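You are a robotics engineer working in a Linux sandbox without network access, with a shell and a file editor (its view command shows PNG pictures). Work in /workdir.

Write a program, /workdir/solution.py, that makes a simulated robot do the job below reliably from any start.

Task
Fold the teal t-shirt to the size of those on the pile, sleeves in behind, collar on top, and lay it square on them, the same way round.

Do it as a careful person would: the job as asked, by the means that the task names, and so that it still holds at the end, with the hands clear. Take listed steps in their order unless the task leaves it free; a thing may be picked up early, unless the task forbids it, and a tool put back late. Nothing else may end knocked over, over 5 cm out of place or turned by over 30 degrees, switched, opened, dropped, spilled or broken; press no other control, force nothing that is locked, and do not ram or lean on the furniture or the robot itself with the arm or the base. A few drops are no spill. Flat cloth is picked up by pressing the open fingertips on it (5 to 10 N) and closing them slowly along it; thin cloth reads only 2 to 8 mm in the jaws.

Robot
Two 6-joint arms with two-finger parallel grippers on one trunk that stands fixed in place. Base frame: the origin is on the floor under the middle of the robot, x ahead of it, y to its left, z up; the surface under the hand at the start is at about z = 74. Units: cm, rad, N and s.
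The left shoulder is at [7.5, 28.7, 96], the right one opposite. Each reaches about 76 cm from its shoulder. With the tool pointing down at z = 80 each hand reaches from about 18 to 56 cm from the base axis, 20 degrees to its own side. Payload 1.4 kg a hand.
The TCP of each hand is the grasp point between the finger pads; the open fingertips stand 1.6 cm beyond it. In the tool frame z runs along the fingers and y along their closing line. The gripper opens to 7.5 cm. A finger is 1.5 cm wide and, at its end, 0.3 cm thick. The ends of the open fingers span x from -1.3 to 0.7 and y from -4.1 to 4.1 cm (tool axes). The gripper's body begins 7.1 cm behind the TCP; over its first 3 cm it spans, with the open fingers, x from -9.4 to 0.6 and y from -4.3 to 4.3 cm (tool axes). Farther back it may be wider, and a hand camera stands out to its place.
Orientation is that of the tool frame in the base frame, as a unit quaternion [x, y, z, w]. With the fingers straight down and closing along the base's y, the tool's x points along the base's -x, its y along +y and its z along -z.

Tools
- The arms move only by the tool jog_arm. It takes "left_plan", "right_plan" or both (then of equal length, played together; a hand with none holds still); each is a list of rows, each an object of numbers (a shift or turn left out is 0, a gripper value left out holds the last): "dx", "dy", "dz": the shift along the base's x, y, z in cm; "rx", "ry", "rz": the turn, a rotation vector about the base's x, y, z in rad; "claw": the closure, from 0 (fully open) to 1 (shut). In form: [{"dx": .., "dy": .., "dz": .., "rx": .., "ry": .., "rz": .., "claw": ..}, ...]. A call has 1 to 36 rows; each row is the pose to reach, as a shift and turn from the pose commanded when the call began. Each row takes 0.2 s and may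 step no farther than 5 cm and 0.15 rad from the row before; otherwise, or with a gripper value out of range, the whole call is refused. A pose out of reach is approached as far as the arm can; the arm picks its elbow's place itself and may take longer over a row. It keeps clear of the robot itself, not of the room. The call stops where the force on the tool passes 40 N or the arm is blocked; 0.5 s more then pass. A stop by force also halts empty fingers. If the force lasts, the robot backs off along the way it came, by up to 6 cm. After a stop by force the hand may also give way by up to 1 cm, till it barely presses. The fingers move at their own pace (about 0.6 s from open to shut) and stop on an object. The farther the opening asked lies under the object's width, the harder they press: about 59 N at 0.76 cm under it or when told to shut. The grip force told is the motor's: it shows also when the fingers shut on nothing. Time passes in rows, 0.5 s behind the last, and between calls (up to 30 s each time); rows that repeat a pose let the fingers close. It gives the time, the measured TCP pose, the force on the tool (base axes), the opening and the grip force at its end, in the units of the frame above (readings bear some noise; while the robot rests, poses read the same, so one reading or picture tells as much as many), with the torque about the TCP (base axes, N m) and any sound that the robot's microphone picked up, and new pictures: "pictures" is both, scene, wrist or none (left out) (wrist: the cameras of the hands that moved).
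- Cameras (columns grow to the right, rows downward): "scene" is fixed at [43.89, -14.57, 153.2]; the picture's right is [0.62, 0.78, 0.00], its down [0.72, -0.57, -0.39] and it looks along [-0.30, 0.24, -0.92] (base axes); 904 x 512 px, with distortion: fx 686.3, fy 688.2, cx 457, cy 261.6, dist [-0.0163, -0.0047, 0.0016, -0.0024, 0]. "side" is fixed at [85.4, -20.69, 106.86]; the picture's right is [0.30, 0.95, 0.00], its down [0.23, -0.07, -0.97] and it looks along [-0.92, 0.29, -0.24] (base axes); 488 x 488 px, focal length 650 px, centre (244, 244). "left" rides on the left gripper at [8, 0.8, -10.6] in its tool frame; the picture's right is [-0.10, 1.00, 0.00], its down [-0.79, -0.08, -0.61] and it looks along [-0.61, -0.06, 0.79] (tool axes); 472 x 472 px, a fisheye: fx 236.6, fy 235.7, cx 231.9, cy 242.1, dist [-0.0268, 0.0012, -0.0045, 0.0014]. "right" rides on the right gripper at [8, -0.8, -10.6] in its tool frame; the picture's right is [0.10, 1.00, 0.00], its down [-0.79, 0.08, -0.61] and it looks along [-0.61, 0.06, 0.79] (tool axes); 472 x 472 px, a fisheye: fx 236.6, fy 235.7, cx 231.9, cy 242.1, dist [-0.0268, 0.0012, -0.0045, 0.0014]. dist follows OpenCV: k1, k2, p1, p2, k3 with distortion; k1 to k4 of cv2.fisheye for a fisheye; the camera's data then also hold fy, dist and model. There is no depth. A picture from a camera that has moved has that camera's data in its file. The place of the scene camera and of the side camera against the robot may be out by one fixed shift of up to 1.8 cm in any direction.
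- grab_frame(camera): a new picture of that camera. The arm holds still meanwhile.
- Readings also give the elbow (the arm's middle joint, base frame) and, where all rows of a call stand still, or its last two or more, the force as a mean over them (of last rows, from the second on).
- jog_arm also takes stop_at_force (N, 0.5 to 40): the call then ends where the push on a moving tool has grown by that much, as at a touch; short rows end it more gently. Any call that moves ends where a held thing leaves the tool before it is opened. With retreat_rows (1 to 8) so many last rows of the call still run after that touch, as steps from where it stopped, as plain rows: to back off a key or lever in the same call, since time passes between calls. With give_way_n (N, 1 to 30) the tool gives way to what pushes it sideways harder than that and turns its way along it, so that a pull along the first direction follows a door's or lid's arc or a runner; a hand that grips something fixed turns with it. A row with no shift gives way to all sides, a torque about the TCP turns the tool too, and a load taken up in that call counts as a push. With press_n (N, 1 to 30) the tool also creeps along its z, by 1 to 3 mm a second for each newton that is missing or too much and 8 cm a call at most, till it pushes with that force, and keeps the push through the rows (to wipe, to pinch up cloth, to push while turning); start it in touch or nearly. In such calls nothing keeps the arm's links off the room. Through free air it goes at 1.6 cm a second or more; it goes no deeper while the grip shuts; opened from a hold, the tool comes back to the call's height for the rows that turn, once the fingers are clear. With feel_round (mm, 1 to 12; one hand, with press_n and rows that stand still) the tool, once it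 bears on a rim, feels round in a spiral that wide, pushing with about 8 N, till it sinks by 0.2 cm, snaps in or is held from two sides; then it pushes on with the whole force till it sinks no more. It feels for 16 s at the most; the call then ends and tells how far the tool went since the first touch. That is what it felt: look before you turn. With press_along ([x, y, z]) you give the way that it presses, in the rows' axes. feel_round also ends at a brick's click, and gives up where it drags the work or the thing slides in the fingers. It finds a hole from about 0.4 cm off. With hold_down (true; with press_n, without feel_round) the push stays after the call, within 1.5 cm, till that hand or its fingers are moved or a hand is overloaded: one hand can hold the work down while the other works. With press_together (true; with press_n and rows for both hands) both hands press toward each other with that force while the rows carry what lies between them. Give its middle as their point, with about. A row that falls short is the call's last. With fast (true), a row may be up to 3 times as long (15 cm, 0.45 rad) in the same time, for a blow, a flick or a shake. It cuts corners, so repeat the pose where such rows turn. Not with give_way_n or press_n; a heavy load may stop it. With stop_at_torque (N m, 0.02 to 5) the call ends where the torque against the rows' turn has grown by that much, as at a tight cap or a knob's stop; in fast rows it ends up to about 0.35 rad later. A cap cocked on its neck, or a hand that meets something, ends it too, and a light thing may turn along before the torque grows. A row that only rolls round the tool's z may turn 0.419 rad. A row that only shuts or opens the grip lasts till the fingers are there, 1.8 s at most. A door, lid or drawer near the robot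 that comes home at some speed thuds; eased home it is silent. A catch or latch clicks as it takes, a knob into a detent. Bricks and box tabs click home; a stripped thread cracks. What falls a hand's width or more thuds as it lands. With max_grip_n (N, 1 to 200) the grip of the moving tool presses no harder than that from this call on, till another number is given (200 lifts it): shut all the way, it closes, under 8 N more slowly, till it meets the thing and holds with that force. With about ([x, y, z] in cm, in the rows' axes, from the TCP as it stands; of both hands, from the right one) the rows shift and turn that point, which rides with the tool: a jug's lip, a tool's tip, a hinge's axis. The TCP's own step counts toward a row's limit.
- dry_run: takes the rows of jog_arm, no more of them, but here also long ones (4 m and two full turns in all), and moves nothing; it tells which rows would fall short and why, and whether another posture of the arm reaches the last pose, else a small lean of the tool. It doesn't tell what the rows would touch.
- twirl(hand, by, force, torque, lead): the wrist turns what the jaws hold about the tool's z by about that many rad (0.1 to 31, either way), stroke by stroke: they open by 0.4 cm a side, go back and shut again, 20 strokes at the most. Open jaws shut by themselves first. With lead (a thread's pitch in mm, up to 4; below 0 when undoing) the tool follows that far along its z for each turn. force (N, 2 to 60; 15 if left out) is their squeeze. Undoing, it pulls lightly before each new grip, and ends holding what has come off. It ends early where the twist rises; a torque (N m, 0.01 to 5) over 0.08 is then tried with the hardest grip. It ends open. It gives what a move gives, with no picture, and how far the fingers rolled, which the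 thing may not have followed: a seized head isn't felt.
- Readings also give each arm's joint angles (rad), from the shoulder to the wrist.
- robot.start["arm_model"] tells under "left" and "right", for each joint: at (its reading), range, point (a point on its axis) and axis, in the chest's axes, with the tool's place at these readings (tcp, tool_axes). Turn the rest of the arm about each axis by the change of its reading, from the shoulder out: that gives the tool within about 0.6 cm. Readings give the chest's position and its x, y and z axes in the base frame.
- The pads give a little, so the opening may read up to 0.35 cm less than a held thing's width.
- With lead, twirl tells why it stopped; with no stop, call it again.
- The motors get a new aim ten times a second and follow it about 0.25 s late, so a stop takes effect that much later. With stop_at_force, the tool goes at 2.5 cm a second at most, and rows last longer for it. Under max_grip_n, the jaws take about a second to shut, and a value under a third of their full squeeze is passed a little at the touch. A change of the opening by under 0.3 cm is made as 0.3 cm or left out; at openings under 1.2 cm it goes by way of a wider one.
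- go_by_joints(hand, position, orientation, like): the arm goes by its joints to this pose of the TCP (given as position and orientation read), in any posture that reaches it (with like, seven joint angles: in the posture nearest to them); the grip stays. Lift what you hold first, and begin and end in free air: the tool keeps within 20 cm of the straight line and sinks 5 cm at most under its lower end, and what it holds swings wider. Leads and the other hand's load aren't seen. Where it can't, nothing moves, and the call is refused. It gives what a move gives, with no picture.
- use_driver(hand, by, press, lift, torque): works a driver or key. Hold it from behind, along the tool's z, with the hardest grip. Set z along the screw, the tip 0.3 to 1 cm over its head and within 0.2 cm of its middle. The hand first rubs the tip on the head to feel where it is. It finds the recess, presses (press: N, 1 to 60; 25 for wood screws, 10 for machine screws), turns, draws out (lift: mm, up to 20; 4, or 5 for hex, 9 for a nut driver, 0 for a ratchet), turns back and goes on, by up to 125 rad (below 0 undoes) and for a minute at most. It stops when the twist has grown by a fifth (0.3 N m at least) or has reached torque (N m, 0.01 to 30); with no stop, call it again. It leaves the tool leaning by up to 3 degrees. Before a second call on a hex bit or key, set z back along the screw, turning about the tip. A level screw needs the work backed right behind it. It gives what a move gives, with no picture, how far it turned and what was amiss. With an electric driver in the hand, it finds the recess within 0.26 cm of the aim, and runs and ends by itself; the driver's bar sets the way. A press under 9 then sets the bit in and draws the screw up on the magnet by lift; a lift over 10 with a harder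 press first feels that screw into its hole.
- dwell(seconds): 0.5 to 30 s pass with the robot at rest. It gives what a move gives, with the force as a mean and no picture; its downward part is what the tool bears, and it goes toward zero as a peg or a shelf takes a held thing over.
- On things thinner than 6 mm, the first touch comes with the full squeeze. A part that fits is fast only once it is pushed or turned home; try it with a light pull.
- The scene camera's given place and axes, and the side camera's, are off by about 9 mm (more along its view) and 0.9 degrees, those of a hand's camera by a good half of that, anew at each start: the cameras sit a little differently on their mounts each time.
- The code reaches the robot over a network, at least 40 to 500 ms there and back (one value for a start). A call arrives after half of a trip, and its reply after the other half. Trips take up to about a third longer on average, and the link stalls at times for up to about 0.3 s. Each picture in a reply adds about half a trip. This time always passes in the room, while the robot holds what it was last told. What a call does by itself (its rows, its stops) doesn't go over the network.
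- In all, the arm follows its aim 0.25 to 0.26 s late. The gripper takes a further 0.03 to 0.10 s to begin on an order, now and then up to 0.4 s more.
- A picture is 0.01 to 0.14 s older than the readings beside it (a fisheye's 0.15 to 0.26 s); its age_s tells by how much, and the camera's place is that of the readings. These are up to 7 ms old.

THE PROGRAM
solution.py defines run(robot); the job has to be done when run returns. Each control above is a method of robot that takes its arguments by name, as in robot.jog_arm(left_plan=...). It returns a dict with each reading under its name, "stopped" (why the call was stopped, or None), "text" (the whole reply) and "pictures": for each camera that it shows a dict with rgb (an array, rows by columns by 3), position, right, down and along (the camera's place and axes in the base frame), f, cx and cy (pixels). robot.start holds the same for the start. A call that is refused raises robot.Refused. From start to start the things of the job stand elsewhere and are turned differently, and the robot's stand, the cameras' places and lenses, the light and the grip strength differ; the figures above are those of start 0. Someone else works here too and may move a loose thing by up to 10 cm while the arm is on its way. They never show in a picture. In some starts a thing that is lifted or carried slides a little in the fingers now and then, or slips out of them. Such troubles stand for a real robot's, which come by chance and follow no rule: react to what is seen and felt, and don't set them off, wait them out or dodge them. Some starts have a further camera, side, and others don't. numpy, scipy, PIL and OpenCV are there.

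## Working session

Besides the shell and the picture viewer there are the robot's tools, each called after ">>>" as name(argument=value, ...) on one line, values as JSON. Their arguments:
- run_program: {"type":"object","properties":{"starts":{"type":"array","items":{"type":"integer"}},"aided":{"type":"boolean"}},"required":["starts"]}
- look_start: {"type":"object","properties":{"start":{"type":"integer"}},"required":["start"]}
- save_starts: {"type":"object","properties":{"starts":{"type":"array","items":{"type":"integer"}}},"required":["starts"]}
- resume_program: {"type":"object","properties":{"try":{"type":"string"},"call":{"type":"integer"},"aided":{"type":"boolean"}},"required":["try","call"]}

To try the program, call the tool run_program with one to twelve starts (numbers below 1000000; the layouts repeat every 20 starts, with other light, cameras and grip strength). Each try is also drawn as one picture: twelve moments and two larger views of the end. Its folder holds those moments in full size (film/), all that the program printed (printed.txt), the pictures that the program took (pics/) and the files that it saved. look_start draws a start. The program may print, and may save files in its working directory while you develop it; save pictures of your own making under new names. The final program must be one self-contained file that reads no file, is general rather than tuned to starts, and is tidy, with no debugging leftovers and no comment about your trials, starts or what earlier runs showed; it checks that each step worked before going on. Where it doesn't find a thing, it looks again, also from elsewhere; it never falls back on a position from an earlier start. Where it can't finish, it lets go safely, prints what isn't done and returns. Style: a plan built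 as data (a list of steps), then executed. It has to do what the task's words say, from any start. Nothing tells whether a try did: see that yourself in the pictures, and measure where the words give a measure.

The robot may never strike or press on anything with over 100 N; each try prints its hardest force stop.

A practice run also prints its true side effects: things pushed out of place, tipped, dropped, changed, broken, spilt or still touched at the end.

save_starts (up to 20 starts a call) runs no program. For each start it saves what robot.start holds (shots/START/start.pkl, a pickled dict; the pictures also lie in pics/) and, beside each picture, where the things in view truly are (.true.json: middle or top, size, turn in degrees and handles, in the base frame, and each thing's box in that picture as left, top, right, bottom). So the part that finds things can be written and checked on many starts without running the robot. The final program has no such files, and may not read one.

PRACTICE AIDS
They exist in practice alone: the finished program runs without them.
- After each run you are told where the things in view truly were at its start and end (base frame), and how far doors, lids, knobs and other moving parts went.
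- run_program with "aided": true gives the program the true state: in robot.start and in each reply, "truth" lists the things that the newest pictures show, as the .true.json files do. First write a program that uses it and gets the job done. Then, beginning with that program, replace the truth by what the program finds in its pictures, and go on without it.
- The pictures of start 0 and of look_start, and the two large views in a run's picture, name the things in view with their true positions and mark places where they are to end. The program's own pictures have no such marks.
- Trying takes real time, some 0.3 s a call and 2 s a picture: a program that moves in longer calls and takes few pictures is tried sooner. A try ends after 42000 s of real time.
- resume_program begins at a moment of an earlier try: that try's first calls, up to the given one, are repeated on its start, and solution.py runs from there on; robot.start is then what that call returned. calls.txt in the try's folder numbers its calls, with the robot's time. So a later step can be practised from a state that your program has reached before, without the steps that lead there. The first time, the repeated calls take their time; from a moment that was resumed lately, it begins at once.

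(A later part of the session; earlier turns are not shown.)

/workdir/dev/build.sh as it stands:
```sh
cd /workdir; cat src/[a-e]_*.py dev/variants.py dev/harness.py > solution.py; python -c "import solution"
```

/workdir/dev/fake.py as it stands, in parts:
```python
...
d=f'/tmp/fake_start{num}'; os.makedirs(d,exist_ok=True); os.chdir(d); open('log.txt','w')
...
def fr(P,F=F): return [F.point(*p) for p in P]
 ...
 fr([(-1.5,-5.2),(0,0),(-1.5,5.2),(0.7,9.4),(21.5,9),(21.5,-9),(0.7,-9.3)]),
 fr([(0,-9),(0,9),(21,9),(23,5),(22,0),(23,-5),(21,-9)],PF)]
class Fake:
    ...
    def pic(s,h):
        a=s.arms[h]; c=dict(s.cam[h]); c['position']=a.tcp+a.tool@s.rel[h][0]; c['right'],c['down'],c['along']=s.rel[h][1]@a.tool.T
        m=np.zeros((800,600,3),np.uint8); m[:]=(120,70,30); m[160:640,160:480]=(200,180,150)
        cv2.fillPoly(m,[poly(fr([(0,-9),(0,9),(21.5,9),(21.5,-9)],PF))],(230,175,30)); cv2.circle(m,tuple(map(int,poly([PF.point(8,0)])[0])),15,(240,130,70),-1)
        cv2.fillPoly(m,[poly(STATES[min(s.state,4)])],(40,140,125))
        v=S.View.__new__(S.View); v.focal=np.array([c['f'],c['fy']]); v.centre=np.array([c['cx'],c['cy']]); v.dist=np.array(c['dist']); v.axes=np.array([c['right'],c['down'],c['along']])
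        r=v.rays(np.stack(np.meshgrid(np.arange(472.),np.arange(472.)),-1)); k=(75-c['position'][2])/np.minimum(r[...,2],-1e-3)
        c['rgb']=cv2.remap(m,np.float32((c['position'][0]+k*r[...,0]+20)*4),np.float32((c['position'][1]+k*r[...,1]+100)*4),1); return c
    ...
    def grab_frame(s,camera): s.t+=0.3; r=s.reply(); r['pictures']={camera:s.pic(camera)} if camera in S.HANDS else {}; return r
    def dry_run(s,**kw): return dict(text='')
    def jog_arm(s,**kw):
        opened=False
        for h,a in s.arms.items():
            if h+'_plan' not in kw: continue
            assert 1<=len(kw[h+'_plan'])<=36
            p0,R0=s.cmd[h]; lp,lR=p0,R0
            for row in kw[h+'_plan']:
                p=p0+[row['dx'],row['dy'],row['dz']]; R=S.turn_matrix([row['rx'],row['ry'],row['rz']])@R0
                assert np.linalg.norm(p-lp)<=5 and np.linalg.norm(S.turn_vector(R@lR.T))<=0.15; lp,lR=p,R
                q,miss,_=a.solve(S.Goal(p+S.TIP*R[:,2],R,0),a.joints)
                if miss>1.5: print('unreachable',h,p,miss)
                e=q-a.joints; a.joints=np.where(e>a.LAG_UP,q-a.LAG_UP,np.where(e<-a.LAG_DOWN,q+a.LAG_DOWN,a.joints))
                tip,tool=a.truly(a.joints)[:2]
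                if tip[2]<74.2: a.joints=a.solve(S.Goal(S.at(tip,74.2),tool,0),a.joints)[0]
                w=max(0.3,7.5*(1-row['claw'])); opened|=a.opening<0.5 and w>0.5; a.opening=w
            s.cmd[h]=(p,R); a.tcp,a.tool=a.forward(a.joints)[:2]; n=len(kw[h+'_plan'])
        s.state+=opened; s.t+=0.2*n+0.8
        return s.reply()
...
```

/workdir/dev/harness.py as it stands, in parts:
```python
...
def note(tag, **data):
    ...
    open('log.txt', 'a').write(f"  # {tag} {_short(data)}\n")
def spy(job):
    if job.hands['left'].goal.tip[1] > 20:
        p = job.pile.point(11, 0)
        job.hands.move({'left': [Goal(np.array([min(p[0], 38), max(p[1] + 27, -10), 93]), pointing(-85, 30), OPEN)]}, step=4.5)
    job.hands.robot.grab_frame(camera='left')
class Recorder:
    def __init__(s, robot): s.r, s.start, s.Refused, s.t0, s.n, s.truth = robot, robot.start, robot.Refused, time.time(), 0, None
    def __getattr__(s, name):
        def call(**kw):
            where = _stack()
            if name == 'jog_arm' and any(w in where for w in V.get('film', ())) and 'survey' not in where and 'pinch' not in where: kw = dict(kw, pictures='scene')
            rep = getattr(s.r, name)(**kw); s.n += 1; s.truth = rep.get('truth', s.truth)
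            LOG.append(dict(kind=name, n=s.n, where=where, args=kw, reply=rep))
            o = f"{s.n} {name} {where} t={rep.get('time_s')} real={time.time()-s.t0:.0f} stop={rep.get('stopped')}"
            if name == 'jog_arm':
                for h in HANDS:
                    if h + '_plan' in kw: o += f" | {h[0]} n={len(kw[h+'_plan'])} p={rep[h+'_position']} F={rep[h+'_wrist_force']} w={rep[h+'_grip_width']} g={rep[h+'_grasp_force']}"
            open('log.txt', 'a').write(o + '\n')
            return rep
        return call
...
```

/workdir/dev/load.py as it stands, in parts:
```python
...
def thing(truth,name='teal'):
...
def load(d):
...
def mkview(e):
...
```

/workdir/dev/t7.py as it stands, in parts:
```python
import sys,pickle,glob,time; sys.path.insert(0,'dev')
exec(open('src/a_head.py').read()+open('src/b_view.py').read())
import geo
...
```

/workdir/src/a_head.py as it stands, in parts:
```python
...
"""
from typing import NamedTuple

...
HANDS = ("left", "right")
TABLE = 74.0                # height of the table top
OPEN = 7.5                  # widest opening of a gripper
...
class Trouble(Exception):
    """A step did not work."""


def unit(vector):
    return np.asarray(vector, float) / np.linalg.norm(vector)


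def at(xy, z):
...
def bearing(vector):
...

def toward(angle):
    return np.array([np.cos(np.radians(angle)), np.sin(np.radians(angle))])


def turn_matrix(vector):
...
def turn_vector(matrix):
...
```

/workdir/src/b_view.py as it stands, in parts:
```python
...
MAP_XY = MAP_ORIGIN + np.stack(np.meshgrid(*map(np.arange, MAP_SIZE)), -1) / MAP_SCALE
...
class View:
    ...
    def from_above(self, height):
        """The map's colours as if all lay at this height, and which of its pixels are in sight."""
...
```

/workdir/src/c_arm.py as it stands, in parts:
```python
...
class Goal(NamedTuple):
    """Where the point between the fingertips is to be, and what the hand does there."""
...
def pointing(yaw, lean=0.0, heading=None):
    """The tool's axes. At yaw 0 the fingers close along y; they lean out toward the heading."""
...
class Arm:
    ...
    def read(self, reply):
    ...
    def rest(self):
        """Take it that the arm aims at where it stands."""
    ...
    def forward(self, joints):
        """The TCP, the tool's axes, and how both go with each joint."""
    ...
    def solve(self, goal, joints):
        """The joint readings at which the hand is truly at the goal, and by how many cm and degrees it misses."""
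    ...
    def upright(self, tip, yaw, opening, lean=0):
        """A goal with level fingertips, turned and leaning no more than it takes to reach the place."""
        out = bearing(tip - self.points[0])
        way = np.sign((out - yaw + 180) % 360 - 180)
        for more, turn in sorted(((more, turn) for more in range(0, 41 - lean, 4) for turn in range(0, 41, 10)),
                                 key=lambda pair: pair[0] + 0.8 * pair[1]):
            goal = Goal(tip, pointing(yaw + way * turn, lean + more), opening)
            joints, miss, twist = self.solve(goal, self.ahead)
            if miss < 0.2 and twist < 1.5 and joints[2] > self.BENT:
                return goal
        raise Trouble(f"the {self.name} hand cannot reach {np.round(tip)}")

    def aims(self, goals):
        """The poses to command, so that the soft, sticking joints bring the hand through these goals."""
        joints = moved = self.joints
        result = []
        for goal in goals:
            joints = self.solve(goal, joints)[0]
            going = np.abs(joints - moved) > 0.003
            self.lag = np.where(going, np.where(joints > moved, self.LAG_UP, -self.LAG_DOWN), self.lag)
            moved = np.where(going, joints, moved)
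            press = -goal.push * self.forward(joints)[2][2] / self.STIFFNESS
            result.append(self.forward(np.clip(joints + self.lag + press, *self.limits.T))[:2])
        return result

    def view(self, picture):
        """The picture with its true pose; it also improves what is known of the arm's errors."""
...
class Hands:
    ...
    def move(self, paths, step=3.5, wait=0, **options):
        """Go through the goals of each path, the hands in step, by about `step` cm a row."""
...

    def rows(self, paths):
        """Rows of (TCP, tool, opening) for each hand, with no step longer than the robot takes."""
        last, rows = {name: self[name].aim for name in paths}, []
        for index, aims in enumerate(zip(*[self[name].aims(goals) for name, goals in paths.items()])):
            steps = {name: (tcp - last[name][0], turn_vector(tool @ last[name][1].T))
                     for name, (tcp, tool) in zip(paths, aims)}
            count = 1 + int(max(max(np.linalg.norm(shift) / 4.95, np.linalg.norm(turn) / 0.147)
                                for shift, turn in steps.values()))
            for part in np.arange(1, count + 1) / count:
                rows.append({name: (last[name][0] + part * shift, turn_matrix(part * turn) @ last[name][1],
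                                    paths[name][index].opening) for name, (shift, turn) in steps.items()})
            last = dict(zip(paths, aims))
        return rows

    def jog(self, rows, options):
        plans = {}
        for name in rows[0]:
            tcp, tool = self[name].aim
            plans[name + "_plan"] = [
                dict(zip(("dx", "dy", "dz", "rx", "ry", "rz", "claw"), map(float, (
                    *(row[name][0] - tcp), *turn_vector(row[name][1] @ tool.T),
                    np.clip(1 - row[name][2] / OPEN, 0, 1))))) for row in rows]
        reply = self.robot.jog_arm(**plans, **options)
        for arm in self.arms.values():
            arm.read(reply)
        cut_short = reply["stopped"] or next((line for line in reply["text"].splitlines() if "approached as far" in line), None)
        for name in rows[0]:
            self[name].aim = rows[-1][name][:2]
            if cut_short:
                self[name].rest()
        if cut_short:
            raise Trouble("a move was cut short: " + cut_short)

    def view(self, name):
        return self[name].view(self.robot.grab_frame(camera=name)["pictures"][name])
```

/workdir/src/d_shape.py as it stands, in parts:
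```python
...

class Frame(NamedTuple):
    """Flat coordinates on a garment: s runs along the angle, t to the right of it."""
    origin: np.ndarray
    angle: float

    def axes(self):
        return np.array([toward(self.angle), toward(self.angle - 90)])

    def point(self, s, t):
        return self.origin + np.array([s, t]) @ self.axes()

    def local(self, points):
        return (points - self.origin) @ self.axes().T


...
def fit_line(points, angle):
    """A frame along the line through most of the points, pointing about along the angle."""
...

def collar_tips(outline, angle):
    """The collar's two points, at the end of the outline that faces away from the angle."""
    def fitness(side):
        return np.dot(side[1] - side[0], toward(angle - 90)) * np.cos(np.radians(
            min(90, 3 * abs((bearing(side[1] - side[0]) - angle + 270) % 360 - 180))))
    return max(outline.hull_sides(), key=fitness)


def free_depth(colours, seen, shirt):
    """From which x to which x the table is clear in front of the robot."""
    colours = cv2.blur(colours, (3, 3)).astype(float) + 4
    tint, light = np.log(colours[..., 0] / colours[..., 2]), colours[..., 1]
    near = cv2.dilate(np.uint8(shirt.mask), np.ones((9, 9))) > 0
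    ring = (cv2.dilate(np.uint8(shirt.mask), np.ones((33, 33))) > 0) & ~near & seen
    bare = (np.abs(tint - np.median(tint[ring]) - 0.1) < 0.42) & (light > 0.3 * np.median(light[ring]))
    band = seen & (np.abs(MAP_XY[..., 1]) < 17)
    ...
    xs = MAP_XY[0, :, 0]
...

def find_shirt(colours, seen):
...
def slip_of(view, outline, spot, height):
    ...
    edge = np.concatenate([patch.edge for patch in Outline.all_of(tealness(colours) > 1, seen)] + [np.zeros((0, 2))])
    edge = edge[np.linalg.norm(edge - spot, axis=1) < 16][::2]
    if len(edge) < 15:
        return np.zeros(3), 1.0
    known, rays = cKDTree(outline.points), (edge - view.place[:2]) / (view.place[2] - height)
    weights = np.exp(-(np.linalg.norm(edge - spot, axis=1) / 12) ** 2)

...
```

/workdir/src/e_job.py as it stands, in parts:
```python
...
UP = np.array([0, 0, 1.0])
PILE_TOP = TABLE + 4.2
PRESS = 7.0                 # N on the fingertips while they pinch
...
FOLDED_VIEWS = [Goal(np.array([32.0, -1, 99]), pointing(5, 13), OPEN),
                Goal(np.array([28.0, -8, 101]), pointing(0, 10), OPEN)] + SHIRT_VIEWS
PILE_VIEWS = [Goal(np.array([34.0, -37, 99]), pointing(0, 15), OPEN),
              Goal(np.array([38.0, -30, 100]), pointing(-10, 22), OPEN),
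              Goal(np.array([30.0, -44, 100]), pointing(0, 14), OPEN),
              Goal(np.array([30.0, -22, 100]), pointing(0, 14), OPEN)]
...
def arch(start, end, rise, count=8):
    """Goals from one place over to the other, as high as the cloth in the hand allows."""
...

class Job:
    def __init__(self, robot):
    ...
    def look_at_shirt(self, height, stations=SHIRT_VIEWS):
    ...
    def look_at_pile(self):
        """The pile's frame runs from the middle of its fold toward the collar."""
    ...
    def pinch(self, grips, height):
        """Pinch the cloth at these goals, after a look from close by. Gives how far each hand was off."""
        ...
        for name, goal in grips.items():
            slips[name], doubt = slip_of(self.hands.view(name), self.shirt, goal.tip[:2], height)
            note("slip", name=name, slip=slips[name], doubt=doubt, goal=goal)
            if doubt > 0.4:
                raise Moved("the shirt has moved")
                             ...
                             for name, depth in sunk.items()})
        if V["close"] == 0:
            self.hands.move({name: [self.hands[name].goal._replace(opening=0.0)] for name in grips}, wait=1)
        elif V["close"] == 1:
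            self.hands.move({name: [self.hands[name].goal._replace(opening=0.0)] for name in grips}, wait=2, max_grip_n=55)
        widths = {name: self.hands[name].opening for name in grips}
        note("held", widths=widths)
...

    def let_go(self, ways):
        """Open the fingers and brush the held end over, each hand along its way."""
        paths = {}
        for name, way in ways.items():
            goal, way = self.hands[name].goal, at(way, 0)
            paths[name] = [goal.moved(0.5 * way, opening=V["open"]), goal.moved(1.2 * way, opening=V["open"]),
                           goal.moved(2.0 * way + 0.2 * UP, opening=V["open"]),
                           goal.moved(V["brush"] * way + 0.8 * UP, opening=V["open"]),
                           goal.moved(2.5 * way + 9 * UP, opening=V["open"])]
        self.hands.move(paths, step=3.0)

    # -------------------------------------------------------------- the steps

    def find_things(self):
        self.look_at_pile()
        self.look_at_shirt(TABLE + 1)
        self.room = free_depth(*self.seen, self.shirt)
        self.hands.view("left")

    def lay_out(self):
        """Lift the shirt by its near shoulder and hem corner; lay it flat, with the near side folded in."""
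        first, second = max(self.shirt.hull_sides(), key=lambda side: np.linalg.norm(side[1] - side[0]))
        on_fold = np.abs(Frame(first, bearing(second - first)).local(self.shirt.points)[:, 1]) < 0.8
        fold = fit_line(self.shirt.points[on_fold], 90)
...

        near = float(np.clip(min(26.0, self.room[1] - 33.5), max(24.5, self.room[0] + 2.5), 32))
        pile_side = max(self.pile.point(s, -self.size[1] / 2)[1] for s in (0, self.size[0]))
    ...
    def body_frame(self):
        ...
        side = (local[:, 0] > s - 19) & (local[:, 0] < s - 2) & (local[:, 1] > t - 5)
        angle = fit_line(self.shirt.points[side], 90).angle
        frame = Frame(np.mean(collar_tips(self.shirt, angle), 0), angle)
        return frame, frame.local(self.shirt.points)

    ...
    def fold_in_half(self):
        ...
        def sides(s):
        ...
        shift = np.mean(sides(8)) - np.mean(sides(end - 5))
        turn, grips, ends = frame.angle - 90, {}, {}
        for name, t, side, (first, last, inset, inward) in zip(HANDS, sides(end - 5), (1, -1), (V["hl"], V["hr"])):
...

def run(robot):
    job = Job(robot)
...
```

```bash
cd /workdir; python - <<'E'
import re
p='src/c_arm.py'; s=open(p).read()
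s=s.replace('''    def aims(self, goals):
        """The poses to command, so that the soft, sticking joints bring the hand through these goals."""
        joints = moved = self.joints
        result = []
        for goal in goals:
            joints = self.solve(goal, joints)[0]
            going = np.abs(joints - moved) > 0.003
            self.lag = np.where(going, np.where(joints > moved, self.LAG_UP, -self.LAG_DOWN), self.lag)
            moved = np.where(going, joints, moved)
            press = -goal.push * self.forward(joints)[2][2] / self.STIFFNESS
            result.append(self.forward(np.clip(joints + self.lag + press, *self.limits.T))[:2])
        return result
''','''    def leaning(self, tip, yaw, least=0, most=45):
        """A goal for shut fingers, leaning out from the shoulder no more than it takes to reach the place."""
        out, joints = bearing(tip - self.points[0]), self.ahead
        for lean in range(least, most + 1, 5):
            goal = Goal(tip, pointing(yaw, lean, out), 0.0)
            joints, miss, twist = self.solve(goal, joints)
            if miss < 0.2 and twist < 1.5 and joints[2] > self.BENT - lean / 150:
                return goal
        raise OutOfReach(f"the {self.name} hand cannot reach {np.round(tip)}")

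    def aims(self, goals):
        """The poses to command, so that the soft, sticking joints bring the hand through these goals.

        Also gives by how much the joints trail their aim at the end.
        """
        joints, moved, lag, result = self.joints, self.joints, self.lag, []
        for goal in goals:
            joints = self.solve(goal, joints)[0]
            going = np.abs(joints - moved) > 0.003
            lag = np.where(going, np.where(joints > moved, self.LAG_UP, -self.LAG_DOWN), lag)
            moved = np.where(going, joints, moved)
            press = -goal.push * self.forward(joints)[2][2] / self.STIFFNESS
            result.append((*self.forward(np.clip(joints + lag + press, *self.limits.T))[:2], goal.opening))
        return result, lag

    def plan(self, aims):
        """Aims as the rows of a call."""
        return [dict(zip(("dx", "dy", "dz", "rx", "ry", "rz", "claw"), map(float, (
            *(tcp - self.aim[0]), *turn_vector(tool @ self.aim[1].T), np.clip(1 - opening / OPEN, 0, 1)))))
            for tcp, tool, opening in aims]
''')
s=s.replace('''raise Trouble(f"the {self.name} hand cannot reach''','''raise OutOfReach(f"the {self.name} hand cannot reach''')
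a=s.index('    def rows(self, paths):'); b=s.index('    def view(self, name):')
s=s[:a]+'''    def rows(self, paths):
        """Rows of (TCP, tool, opening) for each hand, with no step longer than the robot takes."""
        last, rows, aims = {name: self[name].aim for name in paths}, [], {}
        for name, goals in paths.items():
            aims[name], self[name].lag = self[name].aims(goals)
        for row in zip(*aims.values()):
            steps = {name: (tcp - last[name][0], turn_vector(tool @ last[name][1].T), opening)
                     for name, (tcp, tool, opening) in zip(paths, row)}
            count = 1 + int(max(max(np.linalg.norm(shift) / 4.95, np.linalg.norm(turn) / 0.147)
                                for shift, turn, _ in steps.values()))
            for part in np.arange(1, count + 1) / count:
                rows.append({name: (last[name][0] + part * shift, turn_matrix(part * turn) @ last[name][1], opening)
                             for name, (shift, turn, opening) in steps.items()})
            last = dict(zip(paths, row))
        return rows

    def jog(self, rows, options):
        plans = {name + "_plan": self[name].plan([row[name] for row in rows]) for name in rows[0]}
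        reply = self.robot.jog_arm(**plans, **options)
        for arm in self.arms.values():
            arm.read(reply)
        short = re.findall(r"approached as far as the arm can: row ([^(]*)\\(.*?short by ([\\d.]+) cm", reply["text"])
        lost = reply["stopped"] or any(str(len(rows)) in re.findall(r"\\d+", numbers) for numbers, _ in short)
        if short:
            note("short", text=[line for line in reply["text"].splitlines() if "approached" in line])
        for name in rows[0]:
            self[name].aim = rows[-1][name][:2]
            if lost:
                self[name].rest()
        if reply["stopped"] or any(float(gap) > 2.5 for _, gap in short):
            raise Trouble(f"a move was cut short ({reply['stopped'] or 'out of reach'})")

    def can_do(self, paths):
        """Whether the arms can go through these goals without meeting each other or the body."""
        plans = {name + "_plan": self[name].plan(self[name].aims(goals)[0]) for name, goals in paths.items()}
        text = self.robot.dry_run(**plans)["text"]
        note("dry", text=text[:200])
        return "fall short" not in text

'''+s[b:]
open(p,'w').write(s)

p='src/a_head.py'; s=open(p).read()
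s=s.replace('from typing import NamedTuple','import re\nfrom typing import NamedTuple')
s=s.replace('''    """A step did not work."""
''','''    """A step did not work."""


class OutOfReach(Trouble):
    """An arm cannot get there."""
''')
s=s.replace('''def toward(angle):''','''def wrap(angle):
    return (angle + 180) % 360 - 180


def toward(angle):''')
open(p,'w').write(s)

p='src/d_shape.py'; s=open(p).read()
a=s.index('def collar_tips'); b=s.index('def free_depth')
s=s[:a]+'''def collar_frame(outline, guess):
    """The guessed frame, shifted so that it starts between the collar's two points."""
    local = guess.local(outline.points)
    local = local[local[:, 0] < local[np.abs(local[:, 1]) < 6, 0].min() + 5]
    fits = []
    for t in np.arange(-4, 4.1, 0.25):
        near = local[np.abs(local[:, 1] - t) < COLLAR[0][-1]]
        gaps = near[:, 0] - np.interp(np.abs(near[:, 1] - t), *COLLAR)
        fits.append((np.minimum(np.abs(gaps - np.median(gaps)), 0.8).mean() + 0.01 * abs(t), np.median(gaps), t))
    return Frame(guess.point(*min(fits)[1:]), guess.angle)


def dragged(frame, spot, end):
    """Where a folded shirt, with this frame at its middle, comes to lie when the spot on it is pulled to the end."""
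    start, radius = frame.point(*spot), np.linalg.norm(spot)
    askew = np.radians(wrap(bearing(start - frame.origin) - bearing(end - start)))
    left = 2 * np.arctan(np.tan(askew / 2) * np.exp(-np.linalg.norm(end - start) * radius / (radius ** 2 + 64)))
    angle = frame.angle + np.degrees(left - askew)
    return Frame(Frame(end, angle).point(*-np.asarray(spot)), angle)


'''+s[b:]
s=s.replace('''class Frame(NamedTuple):''','''COLLAR = [0, 1.5, 3, 4.85, 6, 7.5], [1.35, 1.25, 0.9, 0, 0.65, 1.15]    # its outline: out from the middle, back


class Frame(NamedTuple):''')
s=s.replace('''    edge = edge[np.linalg.norm(edge - spot, axis=1) < 16][::2]''','''    edge = edge[np.linalg.norm(edge - spot[:2], axis=1) < 16][::2]''')
s=s.replace('(view.place[2] - height)','(view.place[2] - spot[2])').replace('np.linalg.norm(edge - spot, axis=1) / 12','np.linalg.norm(edge - spot[:2], axis=1) / 12')
open(p,'w').write(s)

p='src/e_job.py'; s=open(p).read()
s=s.replace('self.shirt, goal.tip[:2], height)','self.shirt, goal.tip, height)').replace('doubt > 0.4','doubt > 0.55')
a=s.index('        if V["close"] == 0:'); b=s.index('        widths = {name')
s=s[:a]+'''        self.hands.move({name: [self.hands[name].goal._replace(opening=0.0)] for name in grips}, wait=1)
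'''+s[b:]
a=s.index('    def let_go'); b=s.index('    # -------------------------------------------------------------- the steps')
s=s[:a]+'''    def let_go(self, ways):
        self.hands.move({name: brush(self.hands[name].goal, way) for name, way in ways.items()}, step=3.0)

    def first_possible(self, plan, choices):
        """The paths of the first choice that the arms can follow. Each begins with the goal of a pinch."""
        for choice in choices:
            try:
                paths = plan(*choice)
            except OutOfReach as trouble:
                note("unreachable", choice=choice, why=str(trouble))
                continue
            if self.hands.can_do({name: [path[0].moved(6 * UP), path[0]._replace(push=PRESS)] + path[1:]
                                  for name, path in paths.items()}):
                note("chosen", choice=choice)
                return paths
        raise OutOfReach("the arms would be in each other's way")

    def ground(self, places):
        """The height on which cloth lies at these places; it slopes down from the pile's edges."""
        outside = np.maximum(np.abs(self.pile.local(places) - [self.size[0] / 2, 0]) - self.size / 2, 0)
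        return np.interp(np.linalg.norm(outside, axis=-1), [0, 4], [PILE_TOP, TABLE])

'''+s[b:]
s=s.replace('''class Job:''','''def brush(goal, way):
    """Goals that open the fingers and brush the held end over, along the way."""
    return [goal.moved(at(far * way, high), opening=V["open"])
            for far, high in ((0.5, 0), (1.2, 0), (2.0, 0.2), (V["brush"], 0.8), (2.5, 9))]


class Job:''')
s=s.replace('min(26.0, self.room[1] - 33.5)','min(25.5, self.room[1] - 33.5)')
s=s.replace('''        angle = fit_line(self.shirt.points[side], 90).angle
        frame = Frame(np.mean(collar_tips(self.shirt, angle), 0), angle)
''','''        far_side = fit_line(self.shirt.points[side], 90)
        frame = collar_frame(self.shirt, Frame(far_side.point(0, -17), far_side.angle))
''')
s=s.replace('''        frame = Frame(np.mean(collar_tips(self.shirt, angle), 0), angle)
''','''        frame = collar_frame(self.shirt, Frame(self.shirt.centre, angle))
''')
a=s.index('        turn, grips, ends = frame.angle - 90'); b=s.index('def run(robot)')
s=s[:a]+'''        turn = frame.angle - 90

        def plan(*hands):
            paths = {}
            for name, t, side, (first, last, inset, inward) in zip(HANDS, sides(end - 5), (1, -1), hands):
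                grip = Goal(at(frame.point(hem[side] - inset, t - side * inward), TABLE + 0.3),
                            pointing(first[0] + turn, first[1], first[2] + turn), V["hopen"])
                land = Goal(at(frame.point(V["lands"] + inset, t + shift + V["hshift"] - side * (inward - 0.3)), TABLE + V["hz"]),
                            pointing(last[0] + turn, last[1], last[2] + turn), 0.0)
                paths[name] = ([grip] + arch(grip, land, V["rise"] * (end - V["lands"]) / 2, 10)
                               + brush(land, toward(frame.angle + 180)))
            return paths
        paths = self.first_possible(plan, [(L1, R1), (L1, R5), (L4, R5), (L4, R6), (L3, R3)])
        held = self.pinch({name: path[0] for name, path in paths.items()}, TABLE + 0.8)
        self.hands.move({name: [goal.moved((held[name].tip - path[0].tip) * [1, 1, 0]) for goal in path[1:]]
                         for name, path in paths.items()})
        self.look_at_shirt(TABLE + 1.5, FOLDED_VIEWS)

    def landings(self, length, width):
        """Frames on or beside the pile where both hands may lay the shirt down, the handiest first."""
        places = []
        for aside in V["asides"]:
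            for back in np.arange(-0.3, 0.56, 0.1) * aside:
                frame = Frame(self.pile.point(-back, -aside), self.pile.angle)
                corners = np.array([frame.point(s, t) for s in (0, length) for t in (-width / 2, width / 2)])
                reach = np.linalg.norm(corners[2] - self.hands["left"].points[0, :2])
                if corners[:, 0].min() > 23.5 and corners[2, 0] < self.room[1] - 2 and reach < 69:
                    places.append((aside + 1.5 * abs(back) + 0.5 * max(reach - 62, 0), frame))
        return [frame for _, frame in sorted(places, key=lambda place: place[0])]

    def turn_over(self):
        """Lift the folded shirt by both ends of its fold, and lay it face up, the way round that the pile lies."""
        self.look_at_pile()
        box, length, width = self.shirt.box(-90)
        note("packet", box=box, length=length, width=width)
        half, hang = width / 2 - V["inward"], length + 0.5 - V["deep"]
        start = Frame(box.point(V["deep"] - length / 2, 0), box.angle + 180)

        def plan(place, firsts, lasts):
            top = self.ground(place.point(length, half)) + hang
            low = self.ground(place.point(length, -half)) + hang
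            lifted, hung = start.point(-0.85 * hang, 0), place.point(length + V["beyond"], 0)
            stages = [(start.point(-0.08 * hang, 0), TABLE + 7, 0), (start.point(-0.4 * hang, 0), TABLE + 0.78 * hang, 0),
                      (lifted, TABLE + hang + 2, 0.1)]
            stages += [(lifted + part * (hung - lifted), top + 2, part) for part in (0.3, 0.55, 0.8, 1)]
            stages += [(place.point(length + V["beyond"] - 1.5, 0), (top + low) / 2 - 2, 1),
                       (place.point(length - 4, 0), low - 4.5, 1), (place.point(0.5 * hang, 0), low - 0.45 * hang, 1)]
            paths = {}
            for name, t, first, last in zip(HANDS, (-half, half), firsts, lasts):
                arm = self.hands[name]
                path = [arm.upright(at(start.point(0, t), TABLE + 0.5), start.angle + first, V["wide"])]
                for middle, z, part in stages:
                    angle = start.angle + part * (place.angle - start.angle)
                    path.append(arm.leaning(at(Frame(middle, angle).point(0, t), z),
                                            angle + first + part * (last - first), most=80))
                for s, z in ((V["stop"] + 3.5, 5.5), (V["stop"], V["tz"])):
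                    spot = place.point(s, t)
                    path.append(arm.leaning(at(spot, self.ground(spot) + z), place.angle + last))
                paths[name] = path + brush(path[-1], V["tbrush"] * toward(place.angle + 180))
            return paths
        paths = self.first_possible(plan, [(place, *yaws) for place in self.landings(length, width)[:9:4] for yaws in V["yaws"]])
        held = self.pinch({name: path[0] for name, path in paths.items()}, TABLE + 1.5)
        for first, last in ((1, 8), (8, 13), (13, 99)):
            self.hands.move({name: path[first:last] for name, path in paths.items()}, step=V["tstep"])
        self.look_at_packet()

    def look_at_packet(self):
        """Look at the folded shirt from above where the right hand left it."""
        near = (self.hands["right"].goal.tip[:2] + self.pile.point(self.size[0] / 2, -8)) / 2
        station = Goal(at(np.clip(near, [28, -46], [40, -10]), 100), pointing(0, 14), OPEN)
        self.look_at_shirt(self.ground(MAP_XY) + 1.2, [station] + PILE_VIEWS + FOLDED_VIEWS)

    def drag_onto_pile(self):
        """Pull the shirt by an edge till it lies square on the pile."""
        box, length, width = self.shirt.box(self.pile.angle)
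        home = Frame(self.pile.point(self.size[0] / 2, 0), self.pile.angle)
        corners = [(s * length / 2, t * width / 2) for s in (-1, 1) for t in (-1, 1)]

        def misfit(frame):
            return max(np.linalg.norm(frame.point(*spot) - home.point(*spot)) for spot in corners)
        note("lies", box=box, length=length, width=width, home=home, misfit=misfit(box))
        if misfit(box) < 1.2:
            return
        deep = V["ddeep"]
        grips = [((s, side * (width / 2 - deep)), -90 * side) for side in (1, -1) for s in np.arange(2.5 - length / 2, length / 2 - 6.5)]
        grips += [((deep - length / 2, t), 180) for t in np.arange(2.5 - width / 2, width / 2 - 2)]
        pulls = []
        for spot, out in grips:
            end = home.point(*spot)
            for _ in range(3):
                end = end + home.origin - dragged(box, spot, end).origin
            if abs(wrap(bearing(end - box.point(*spot)) - box.angle - out)) < 75:
                pulls.append((misfit(dragged(box, spot, end)), spot, out, end))
        note("pull", best=min(pulls, key=lambda pull: pull[0], default=None))
        if not pulls or min(pull[0] for pull in pulls) > misfit(box) - 0.7:
            return
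        _, spot, out, end = min(pulls, key=lambda pull: pull[0])
        arm, start, yaw = self.hands["right"], box.point(*spot), -90 * (out == 180)
        floor = min(self.ground(box.point(*spot)), PILE_TOP)
        held = self.pinch({"right": arm.upright(at(start, (PILE_TOP if floor > PILE_TOP - 1 else TABLE) + 0.5), box.angle + yaw, V["dwide"])},
                          self.ground(MAP_XY) + 1.2)["right"]
        way = end - V["short"] * toward(home.angle + out) - start
        far = np.linalg.norm(way)
        stages = [(1.5 / far, V["lift"]), (0.45, V["lift"]), (0.7, V["low"])] if floor < PILE_TOP - 1 else [(0.3, V["low"])]
        path = [arm.leaning(at(start + part * way, PILE_TOP + z), box.angle + part * (home.angle - box.angle) + yaw)
                for part, z in stages + [(1, V["low"])]]
        if len(path) > 2:
            self.hands.move({"right": path[:2]}, step=2.5)
            spy(self)
        self.hands.move({"right": path[-2:]}, step=2.5)
        spy(self)
        self.let_go({"right": V["dbrush"] * toward(home.angle + out)})
        self.look_at_packet()


PLAN = [Job.find_things, Job.lay_out, Job.fold_far_side, Job.fold_in_half, Job.turn_over, Job.drag_onto_pile, Job.drag_onto_pile]


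'''+s[b:]
open(p,'w').write(s)

p='dev/harness.py'; s=open(p).read()
s=s.replace("kw = dict(kw, pictures='scene')","kw = dict(kw, pictures='both')")
a=s.index('def spy(job)'); b=s.index('class Recorder')
s=s[:a]+'''def spy(job):
    if job.hands['left'].goal.tip[1] > 20:
        p = job.pile.point(11, 0)
        job.hands.move({'left': [Goal(np.array([min(p[0], 36), max(p[1] + 42, -4), 95]), pointing(-80, 20), OPEN)]}, step=4.5)
    job.hands.robot.grab_frame(camera='left')
'''+s[b:]
open(p,'w').write(s)
E
cat > dev/variants.py <<'E'
L1 = ((-25, 0, -25), (0, 32, -80), 1.0, 2.0)
L3 = ((-90, 30, -109), (-90, 36, -105), 0.8, 1.0)
L4 = ((-45, 12, -45), (-15, 32, -80), 1.5, 1.8)
R1 = ((58, 28, 55), (0, 30, 95), 1.3, 1.0)
R5 = ((70, 30, 62), (0, 30, 95), 1.3, 1.0)
R6 = ((80, 33, 68), (-15, 30, 95), 1.3, 1.0)
R3 = ((82, 33, 68), (82, 38, 70), 0.8, 1.0)
Y1 = ((-45, -45), (-75, -55))
Y2 = ((-180, -70), (-90, -60))
Y3 = ((-225, -45), (-110, -55))
Y4 = ((-62, -55), (-90, -65))
Y5 = ((-45, -45), (-45, -45))
Y6 = ((-180, -45), (-90, -45))
BESIDE = (22, 24, 27)
OVER = (6, 9, 12, 14, 22, 24, 27)
V = dict(arch=1.5, open=3.5, brush=3.5, y=-17.5, hem=(-2.2, 5.8, 3.7), sh=(2, 1, 0.7), out=28, back=2,
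         cuff=(1.0, -1.0), grab=1.5, loss=1.3, farlean=25, edges=(9.8, 9.6), fopen=4.5, fhem=(2.0, 0.6), fz=2.2,
         hopen=4.5, lands=8, hz=3.5, hshift=-0.5, rise=0.7,
         asides=BESIDE, yaws=(Y1, Y5, Y6), deep=2.0, inward=2.0, wide=5.0, beyond=1, stop=2.0, tz=2.5, tbrush=1, tstep=3.5,
         ddeep=1.0, dwide=5.5, short=2.0, lift=3.5, low=2.0, dbrush=1, film=('turn_over', 'drag'))
VARIANTS = [dict(),
            dict(asides=OVER),
            dict(yaws=(Y2, Y6, Y1), deep=1.0, inward=1.5, lift=5),
            dict(asides=OVER, yaws=(Y3, Y6, Y1), deep=1.2, inward=1.2, ddeep=0.3, dwide=4.5, short=1.5),
            dict(yaws=(Y4, Y1, Y6), deep=1.0, inward=2.5, ddeep=2.0, dwide=7.0, short=2.5),
            dict(asides=OVER, yaws=(Y4, Y1, Y6), deep=0.5, inward=3.0, wide=4.5, tstep=4.8),
            dict(yaws=(Y5, Y1, Y6), deep=1.5, inward=1.5, wide=4.0, lift=2, ddeep=0.3, dwide=4.5, short=1.5),
            dict(asides=OVER, yaws=(Y2, Y6, Y1), deep=1.5, inward=1.0, tstep=4.8, ddeep=2.0, dwide=7.0, short=2.5),
            dict(yaws=(Y3, Y6, Y1), deep=1.2, inward=1.2, tstep=4.8, lift=5, low=3),
            dict(asides=OVER, deep=3.0, inward=3.0, wide=7.0, stop=3.5),
            dict(deep=1.0, inward=3.5, wide=6.0, tstep=4.8, lift=6.5, beyond=3),
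            dict(asides=OVER, yaws=(Y5, Y1, Y6), beyond=3, low=1.2)]
E
sh dev/build.sh; python - <<'E'
s=open('/workdir/dev/fake.py').read()
s=s.replace(" fr([(0,-9),(0,9),(21,9),(23,5),(22,0),(23,-5),(21,-9)],PF)]"," fr([(0,-9),(0,9),(21,9),(23,5),(22,0),(23,-5),(21,-9)],S.Frame(PF.point(-2,-22),14)),\n fr([(0,-9),(0,9),(21,9),(23,5),(22,0),(23,-5),(21,-9)],S.Frame(PF.point(2,1),4)),\n fr([(0,-9),(0,9),(21,9),(23,5),(22,0),(23,-5),(21,-9)],PF)]").replace('min(s.state,4)','min(s.state,6)').replace("opened|=a.opening<0.5 and w>0.5","opened|=a.opening<0.5 and w>0.5 and h=='right'")
open('/workdir/dev/fake.py','w').write(s)
E
time python dev/fake.py 0 9000 | grep -v miss | cut -c1-220 | tail -50
```

```text
  # slip {'name': 'right', 'slip': [-0.27, 0.01, 0.06], 'doubt': 0.0, 'goal': [42.75, 1.5, 74.5]}
40 jog_arm turn_over/pinch/move/jog t=74.1 real=4 stop=None | l n=9 p=[27.31, 2.17, 75.8] F=[0, 0, 0] w=5.0 g=0 | r n=9 p=[41.81, 0.46, 75.79] F=[0, 0, 0] w=5.0 g=0
  # sunk {'sunk': {'left': 0.1, 'right': 0.1}}
41 jog_arm turn_over/pinch/move/jog t=75.3 real=4 stop=None | l n=2 p=[27.63, 1.84, 75.8] F=[0, 0, 0] w=0.3 g=0 | r n=2 p=[42.48, 1.03, 75.79] F=[0, 0, 0] w=0.3 g=0
  # held {'widths': {'left': 0.3, 'right': 0.3}}
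42 jog_arm turn_over/move/jog t=82.1 real=4 stop=None | l n=30 p=[48.23, -5.77, 98.31] F=[0, 0, 0] w=0.3 g=0 | r n=30 p=[51.03, -20.73, 98.5] F=[0, 0, 0] w=0.3 g=0
43 jog_arm turn_over/move/jog t=85.3 real=4 stop=None | l n=12 p=[27.69, -9.94, 78.09] F=[0, 0, 0] w=0.3 g=0 | r n=12 p=[30.25, -24.35, 78.1] F=[0, 0, 0] w=0.3 g=0
44 jog_arm turn_over/move/jog t=87.5 real=4 stop=None | l n=7 p=[25.25, -10.36, 87.09] F=[0, 0, 0] w=3.5 g=0 | r n=7 p=[27.79, -24.78, 87.1] F=[0, 0, 0] w=3.5 g=0
45 jog_arm turn_over/look_at_packet/look_at_shirt/survey/move/jog t=90.9 real=4 stop=None | l n=13 p=[32.88, 36.07, 94.59] F=[0, 0, 0] w=7.5 g=0 | r n=13 p=[31.38, -27.51, 101.55] F=[0, 0, 0] w=7.5 g=0
46 grab_frame turn_over/look_at_packet/look_at_shirt/survey/view t=91.2 real=4 stop=None
  # lies {'box': [[31.87, -16.07], 13.92], 'length': 22.73, 'width': 18.14, 'home': [[37.12, -38.12], 9.92], 'misfit': 23.48}
  # pull {'best': [0.62, [0.14, 8.07], -90, [38.98, -45.98]]}
47 jog_arm drag_onto_pile/pinch/move/jog t=93.4 real=4 stop=None | r n=7 p=[33.95, -23.87, 82.1] F=[0, 0, 0] w=5.5 g=0
48 grab_frame drag_onto_pile/pinch/view t=93.7 real=4 stop=None
  # slip {'name': 'right', 'slip': [-0.21, -0.02, 0.26], 'doubt': 0.0, 'goal': [33.95, -23.87, 74.5]}
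49 jog_arm drag_onto_pile/pinch/move/jog t=96.3 real=4 stop=None | r n=9 p=[33.92, -23.87, 75.8] F=[0, 0, 0] w=5.5 g=0
  # sunk {'sunk': {'right': 0.1}}
50 jog_arm drag_onto_pile/pinch/move/jog t=97.5 real=4 stop=None | r n=2 p=[34.26, -23.79, 75.8] F=[0, 0, 0] w=0.3 g=0
  # held {'widths': {'right': 0.3}}
51 jog_arm drag_onto_pile/move/jog t=99.7 real=4 stop=None | r n=7 p=[36.06, -32.92, 83.3] F=[0, 0, 0] w=0.3 g=0
52 jog_arm drag_onto_pile/spy/move/jog t=102.3 real=4 stop=None | l n=9 p=[35.9, 4.45, 96.5] F=[0, 0, 0] w=7.5 g=0
53 grab_frame drag_onto_pile/spy t=102.6 real=4 stop=None
54 jog_arm drag_onto_pile/move/jog t=104.6 real=4 stop=None | r n=6 p=[38.64, -44.0, 81.8] F=[0, 0, 0] w=0.3 g=0
55 grab_frame drag_onto_pile/spy t=104.9 real=4 stop=None
56 jog_arm drag_onto_pile/let_go/move/jog t=107.1 real=4 stop=None | r n=7 p=[39.07, -46.46, 90.8] F=[0, 0, 0] w=3.5 g=0
57 jog_arm drag_onto_pile/look_at_packet/look_at_shirt/survey/move/jog t=109.9 real=4 stop=None | l n=10 p=[32.88, 36.07, 94.59] F=[0, 0, 0] w=7.5 g=0 | r n=10 p=[36.95, -38.34, 101.47] F=[0, 0, 0] w=7.5 g=0
58 grab_frame drag_onto_pile/look_at_packet/look_at_shirt/survey/view t=110.2 real=4 stop=None
  # lies {'box': [[39.2, -40.03], 1.92], 'length': 21.14, 'width': 16.51, 'home': [[37.12, -38.12], 9.92], 'misfit': 4.69}
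  # pull {'best': [0.04, [-2.07, -7.26], 90, [33.82, -31.34]]}
59 jog_arm drag_onto_pile/pinch/move/jog t=112.2 real=4 stop=None | r n=6 p=[36.89, -32.84, 86.3] F=[0, 0, 0] w=5.5 g=0
60 grab_frame drag_onto_pile/pinch/view t=112.5 real=5 stop=None
  # slip {'name': 'right', 'slip': [-0.26, -0.72, 2.13], 'doubt': 0.0, 'goal': [36.89, -32.84, 78.7]}
61 jog_arm drag_onto_pile/pinch/move/jog t=115.1 real=5 stop=None | r n=9 p=[36.9, -32.11, 79.0] F=[0, 0, 0] w=5.5 g=0
  # sunk {'sunk': {'right': 1.1}}
62 jog_arm drag_onto_pile/pinch/move/jog t=116.1 real=5 stop=None | r n=1 p=[36.88, -32.11, 77.72] F=[0, 0, 0] w=5.5 g=0
  # sunk {'sunk': {'right': 1.08}}
63 jog_arm drag_onto_pile/pinch/move/jog t=117.1 real=5 stop=None | r n=1 p=[36.86, -32.11, 76.46] F=[0, 0, 0] w=5.5 g=0
  # sunk {'sunk': {'right': 1.06}}
64 jog_arm drag_onto_pile/pinch/move/jog t=118.1 real=5 stop=None | r n=1 p=[37.21, -32.13, 75.8] F=[0, 0, 0] w=5.5 g=0
  # sunk {'sunk': {'right': 0.46}}
65 jog_arm drag_onto_pile/pinch/move/jog t=119.1 real=5 stop=None | r n=1 p=[36.84, -32.11, 75.8] F=[0, 0, 0] w=5.5 g=0
66 jog_arm drag_onto_pile/pinch/move/jog t=120.3 real=5 stop=None | r n=2 p=[37.33, -32.13, 75.8] F=[0, 0, 0] w=0.3 g=0
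  # held {'widths': {'right': 0.3}}
67 jog_arm drag_onto_pile/move/jog t=121.9 real=5 stop=None | r n=4 p=[34.16, -33.31, 81.8] F=[0, 0, 0] w=0.3 g=0
68 jog_arm drag_onto_pile/spy/move/jog t=124.7 real=5 stop=None | l n=10 p=[35.9, 4.45, 96.5] F=[0, 0, 0] w=7.5 g=0
69 grab_frame drag_onto_pile/spy t=125.0 real=5 stop=None
70 jog_arm drag_onto_pile/let_go/move/jog t=127.2 real=5 stop=None | r n=7 p=[33.73, -30.85, 90.8] F=[0, 0, 0] w=3.5 g=0
71 jog_arm drag_onto_pile/look_at_packet/look_at_shirt/survey/move/jog t=130.0 real=5 stop=None | l n=10 p=[32.88, 36.07, 94.59] F=[0, 0, 0] w=7.5 g=0 | r n=10 p=[34.35, -30.5, 101.55] F=[0, 0, 0] w=7.5 g=0
72 grab_frame drag_onto_pile/look_at_packet/look_at_shirt/survey/view t=130.3 real=5 stop=None

real	0m5.546s
user	0m5.044s
sys	0m0.481s
```

```bash
cd /workdir; cat > dev/x5.py <<'E'
exec(open('dev/load.py').read()); exec(open('dev/variants.py').read())
def note(*a,**k): pass
class R: pass
for k in range(20):
    r=R(); r.start=pickle.load(open(f'shots/{k}/start.pkl','rb')); r.start['pictures']={}
    T=[t for f in glob.glob(f'shots/{k}/pics/*.true.json') for t in (lambda j:j if isinstance(j,list) else j.get('things',[]))(json.load(open(f)))]
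    y=thing(T,'yellow t')
    if not y:
        ds=[d for d in glob.glob('runs/0*/log.pkl') if int(d.split('start')[-1][:-8])%20==k and d[5:8]>='009']
        for d in ds:
            y=next((thing(e['reply'].get('truth'),'yellow t') for e in load(d[:-8]) if e['kind']=='grab_frame' and thing(e['reply'].get('truth'),'yellow t')),None)
            if y: break
    if not y: print(k,'?'); continue
    c=y.get('centre',y.get('middle')); th=wrap(y.get('yaw',y.get('turn'))+90)
    J=Job(r); J.size=np.array([22.9,18.9]); J.pile=Frame(np.array(c[:2])-11.45*toward(th),th); J.room=(0,c[0]+22)
    o=[]
    for a in (BESIDE,OVER):
        V['asides']=a; ok=[]
        for f in J.landings(22.5,19.5)[:9:4]:
            try:
                g=J.hands['left'].leaning(at(f.point(23.5,-7.7),98),th-75,most=80); g2=J.hands['left'].leaning(at(f.point(18.5,-7.7),90),th-75,most=80)
                ok.append((np.round(J.pile.local(f.origin)).astype(int).tolist(),int(np.degrees(np.arccos(-g.tool[2,2])))))
            except Trouble: ok.append('x')
        o.append(ok)
    print(k,c[:2],th,o)
E
python dev/x5.py; cat > dev/x6.py <<'E'
exec(open('dev/load.py').read())
J=Job.__new__(Job)
for d in sorted(glob.glob('runs/011_*')+glob.glob('runs/009_*')):
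    L=load(d); o=''
    for i,e in enumerate(L):
        if e['kind']=='note' and e['tag'] in('flat','strip'):
            j=[j for j in range(i) if L[j]['kind']=='view'][-1]; J.shirt=find_shirt(*mkview(L[j]).from_above(74.6)); t=thing(L[j-1]['reply']['truth'])
            F=(J.body_frame if e['tag']=='flat' else J.strip_frame)()[0]
            o+=f" {e['tag']} new {F.local(np.array(t['neck'][:2]))} old {Frame(*e['frame']).local(np.array(t['neck'][:2]))}"
    print(d[5:],o)
E
python dev/x6.py
```

```text
0 [45.3, -38.8] -12.0 [[([0, -24], 65), ([-4, -22], 54), ([-7, -24], 50)], [([-6, -12], 64), ([-2, -22], 59), ([-5, -24], 54)]]
1 [37.7, -45.8] 11.0 [[([4, -22], 45), ([5, -27], 40)], [([1, -9], 65), ([3, -14], 59), ([5, -24], 45)]]
2 [42.2, -40.6] 6.0 [[([0, -22], 45), ([0, -27], 40), ([3, -27], 40)], [([0, -9], 65), ([-3, -6], 65), ([-3, -9], 59)]]
3 [48.0, -37.9] -32.0 [[], []]
4 [38.6, -40.8] 12.0 [[([4, -22], 40), ([5, -27], 35)], [([0, -6], 59), ([1, -6], 65), ([1, -12], 49)]]
5 [36.0, -27.8] -2.0 [[([0, -22], 30), ([2, -24], 30), ([7, -22], 40)], [([0, -6], 45), ([2, -6], 50), ([2, -9], 45)]]
6 [44.9, -46.7] -5.0 [[([0, -24], 64), ([-4, -22], 59), ([-7, -24], 54)], [([0, -24], 64), ([-4, -22], 59), ([-7, -24], 54)]]
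7 [32.5, -40.8] 19.0 [[], []]
8 [38.4, -49.8] -15.0 [[([-5, -24], 59), ([-5, -27], 59)], [([-5, -24], 59), ([-5, -27], 59)]]
9 [47.8, -35.4] 13.0 [[([0, -22], 40), ([0, -27], 35), ([-4, -22], 35)], [([0, -6], 65), ([0, -9], 59), ([-2, -6], 65)]]
10 [45.3, -40.6] 16.0 [[([0, -22], 40), ([2, -24], 40), ([7, -22], 45)], [([-1, -6], 65), ([-2, -6], 65), ([-2, -9], 59)]]
11 [50.4, -49.9] 3.0 [[([0, -27], 65), ([-5, -24], 59), ([-9, -22], 59)], [([0, -27], 65), ([-5, -24], 59), ([-9, -22], 59)]]
12 [38.1, -39.6] -14.0 [[([0, -22], 55), ([-2, -24], 50), ([-7, -22], 45)], [([-2, -12], 65), ([-4, -14], 59), ([0, -27], 50)]]
13 [45.6, -40.3] -1.0 [[([0, -22], 54), ([2, -22], 59), ([-3, -27], 45)], [([-2, -12], 65), ([-5, -12], 59), ([-6, -14], 59)]]
14 [42.6, -34.1] 22.0 [[([4, -22], 30), ([8, -27], 25)], [([0, -6], 50), ([-1, -6], 50), ([-2, -6], 50)]]
15 [40.2, -36.1] -1.0 [[([0, -22], 40), ([0, -27], 35), ([-4, -22], 35)], [([0, -6], 65), ([0, -9], 59), ([-1, -9], 59)]]
16 [38.2, -41.2] 14.0 [[([4, -22], 40), ([8, -27], 35)], [([1, -6], 59), ([3, -9], 59), ([4, -14], 50)]]
17 [40.4, -47.6] 16.0 [[([4, -22], 45), ([5, -27], 40)], [([1, -12], 59), ([4, -12], 65), ([7, -22], 50)]]
18 [41.9, -34.5] 6.0 [[([0, -22], 35), ([0, -27], 29), ([3, -27], 35)], [([0, -6], 59), ([0, -9], 54), ([-1, -9], 54)]]
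19 [40.2, -39.7] -22.0 [[([-4, -22], 59), ([-7, -24], 50), ([-8, -27], 50)], [([-7, -14], 59), ([-9, -22], 50), ([-11, -22], 45)]]
009_start480  flat new [-0.3  0.2] old [-0.3  0.3] strip new [-0.2  0.7] old [-0.3  0.6]
009_start501  flat new [0.9 0.6] old [0.9 0.6] strip new [1.  0.8] old [0.9 0.6]
009_start522  flat new [0.3 0.3] old [0.3 0.3] strip new [0.3 0.4] old [0.2 0.4]
009_start543  flat new [-0.7  0.9] old [-0.5  0.4] strip new [-0.5  0.3] old [-0.5  0.4]
009_start565  flat new [ 1.2 -1.8] old [ 1.  -1.8]
009_start587  flat new [ 2.2 -0.1] old [ 2.5 -0.5] strip new [ 2.1 -0.4] old [ 2.3 -0.1]
009_start609  flat new [0.7 0.1] old [0.6 0.4]
009_start632  flat new [0.4 0.1] old [0.3 0.3] strip new [0.4 0.2] old [0.3 0. ]
009_start654  flat new [1.3 0.4] old [1.4 0.4] strip new [1.3 0.4] old [1.2 0.6]
009_start676 
009_start698  flat new [ 0.7 -0. ] old [0.8 0.1] strip new [0.8 0.2] old [0.7 0. ]
009_start719  flat new [0.6 0.2] old [0.5 0.4]
011_start724  flat new [ 1.  -0.7] old [ 1.2 -0.6] strip new [ 1.  -0.3] old [ 0.9 -0.4]
011_start746  flat new [0.8 0.6] old [0.9 0.6] strip new [0.6 0.6] old [0.5 0.6]
011_start768  flat new [ 2.4 -0.5] old [ 2.5 -0.5] strip new [ 2.2 -0.3] old [ 2.  -0.2]
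011_start790  flat new [0.5 0. ] old [ 0.7 -0.1] strip new [0.6 0. ] old [0.6 0.2]
011_start811  flat new [0.9 0.3] old [0.9 0.2]
011_start833  flat new [ 0.5 -0.5] old [ 0.7 -0.9] strip new [0.6 0. ] old [ 0.6 -0.1]
011_start855  flat new [ 1.3 -3.2] old [ 1.3 -1.5] strip new [ 1.4 -0.5] old [ 1.2 -0.6]
011_start877  flat new [ 1.2 -1. ] old [ -1.2 -14. ] strip new [ 1.2 -2.3] old [1.1 0.6]
011_start883  flat new [-0.4  0.3] old [-0.2 -0. ]
011_start905  flat new [ 1.8 -0.9] old [ 1.9 -0.9] strip new [ 1.6 -0.6] old [ 1.6 -0.8]
011_start927  flat new [2.2 0.9] old [ 2.4 -1. ] strip new [ 2.4 -0.5] old [ 2.3 -0.5]
011_start958  flat new [0.8 0.5] old [ 1.  -0.4] strip new [0.7 0.7] old [0.6 0. ]
```

```bash
cd /workdir; sed -i 's/np.arange(-0.3, 0.56, 0.1) \* aside/np.arange(-0.65, 0.66, 0.1) * aside/; s/and reach < 69:/and reach < 71.5:/; s/0.5 \* max(reach - 62, 0)/1.0 * max(reach - 63, 0)/' src/e_job.py; sh dev/build.sh; python dev/x5.py | sed -n '4p;8p;12p'; python dev/fake.py 20 300 | tail -2
```

```text
3 [48.0, -37.9] -32.0 [[([-12, -22], 65), ([-12, -27], 65)], [([-12, -22], 65), ([-12, -27], 65)]]
7 [32.5, -40.8] 19.0 [[([14, -22], 35)], [([14, -22], 35)]]
11 [50.4, -49.9] 3.0 [[([-1, -22], 70), ([1, -24], 70), ([-4, -27], 59)], [([-1, -22], 70), ([1, -24], 70), ([-4, -27], 59)]]
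72 grab_frame drag_onto_pile/look_at_packet/look_at_shirt/survey/view t=131.5 real=5 stop=None
```

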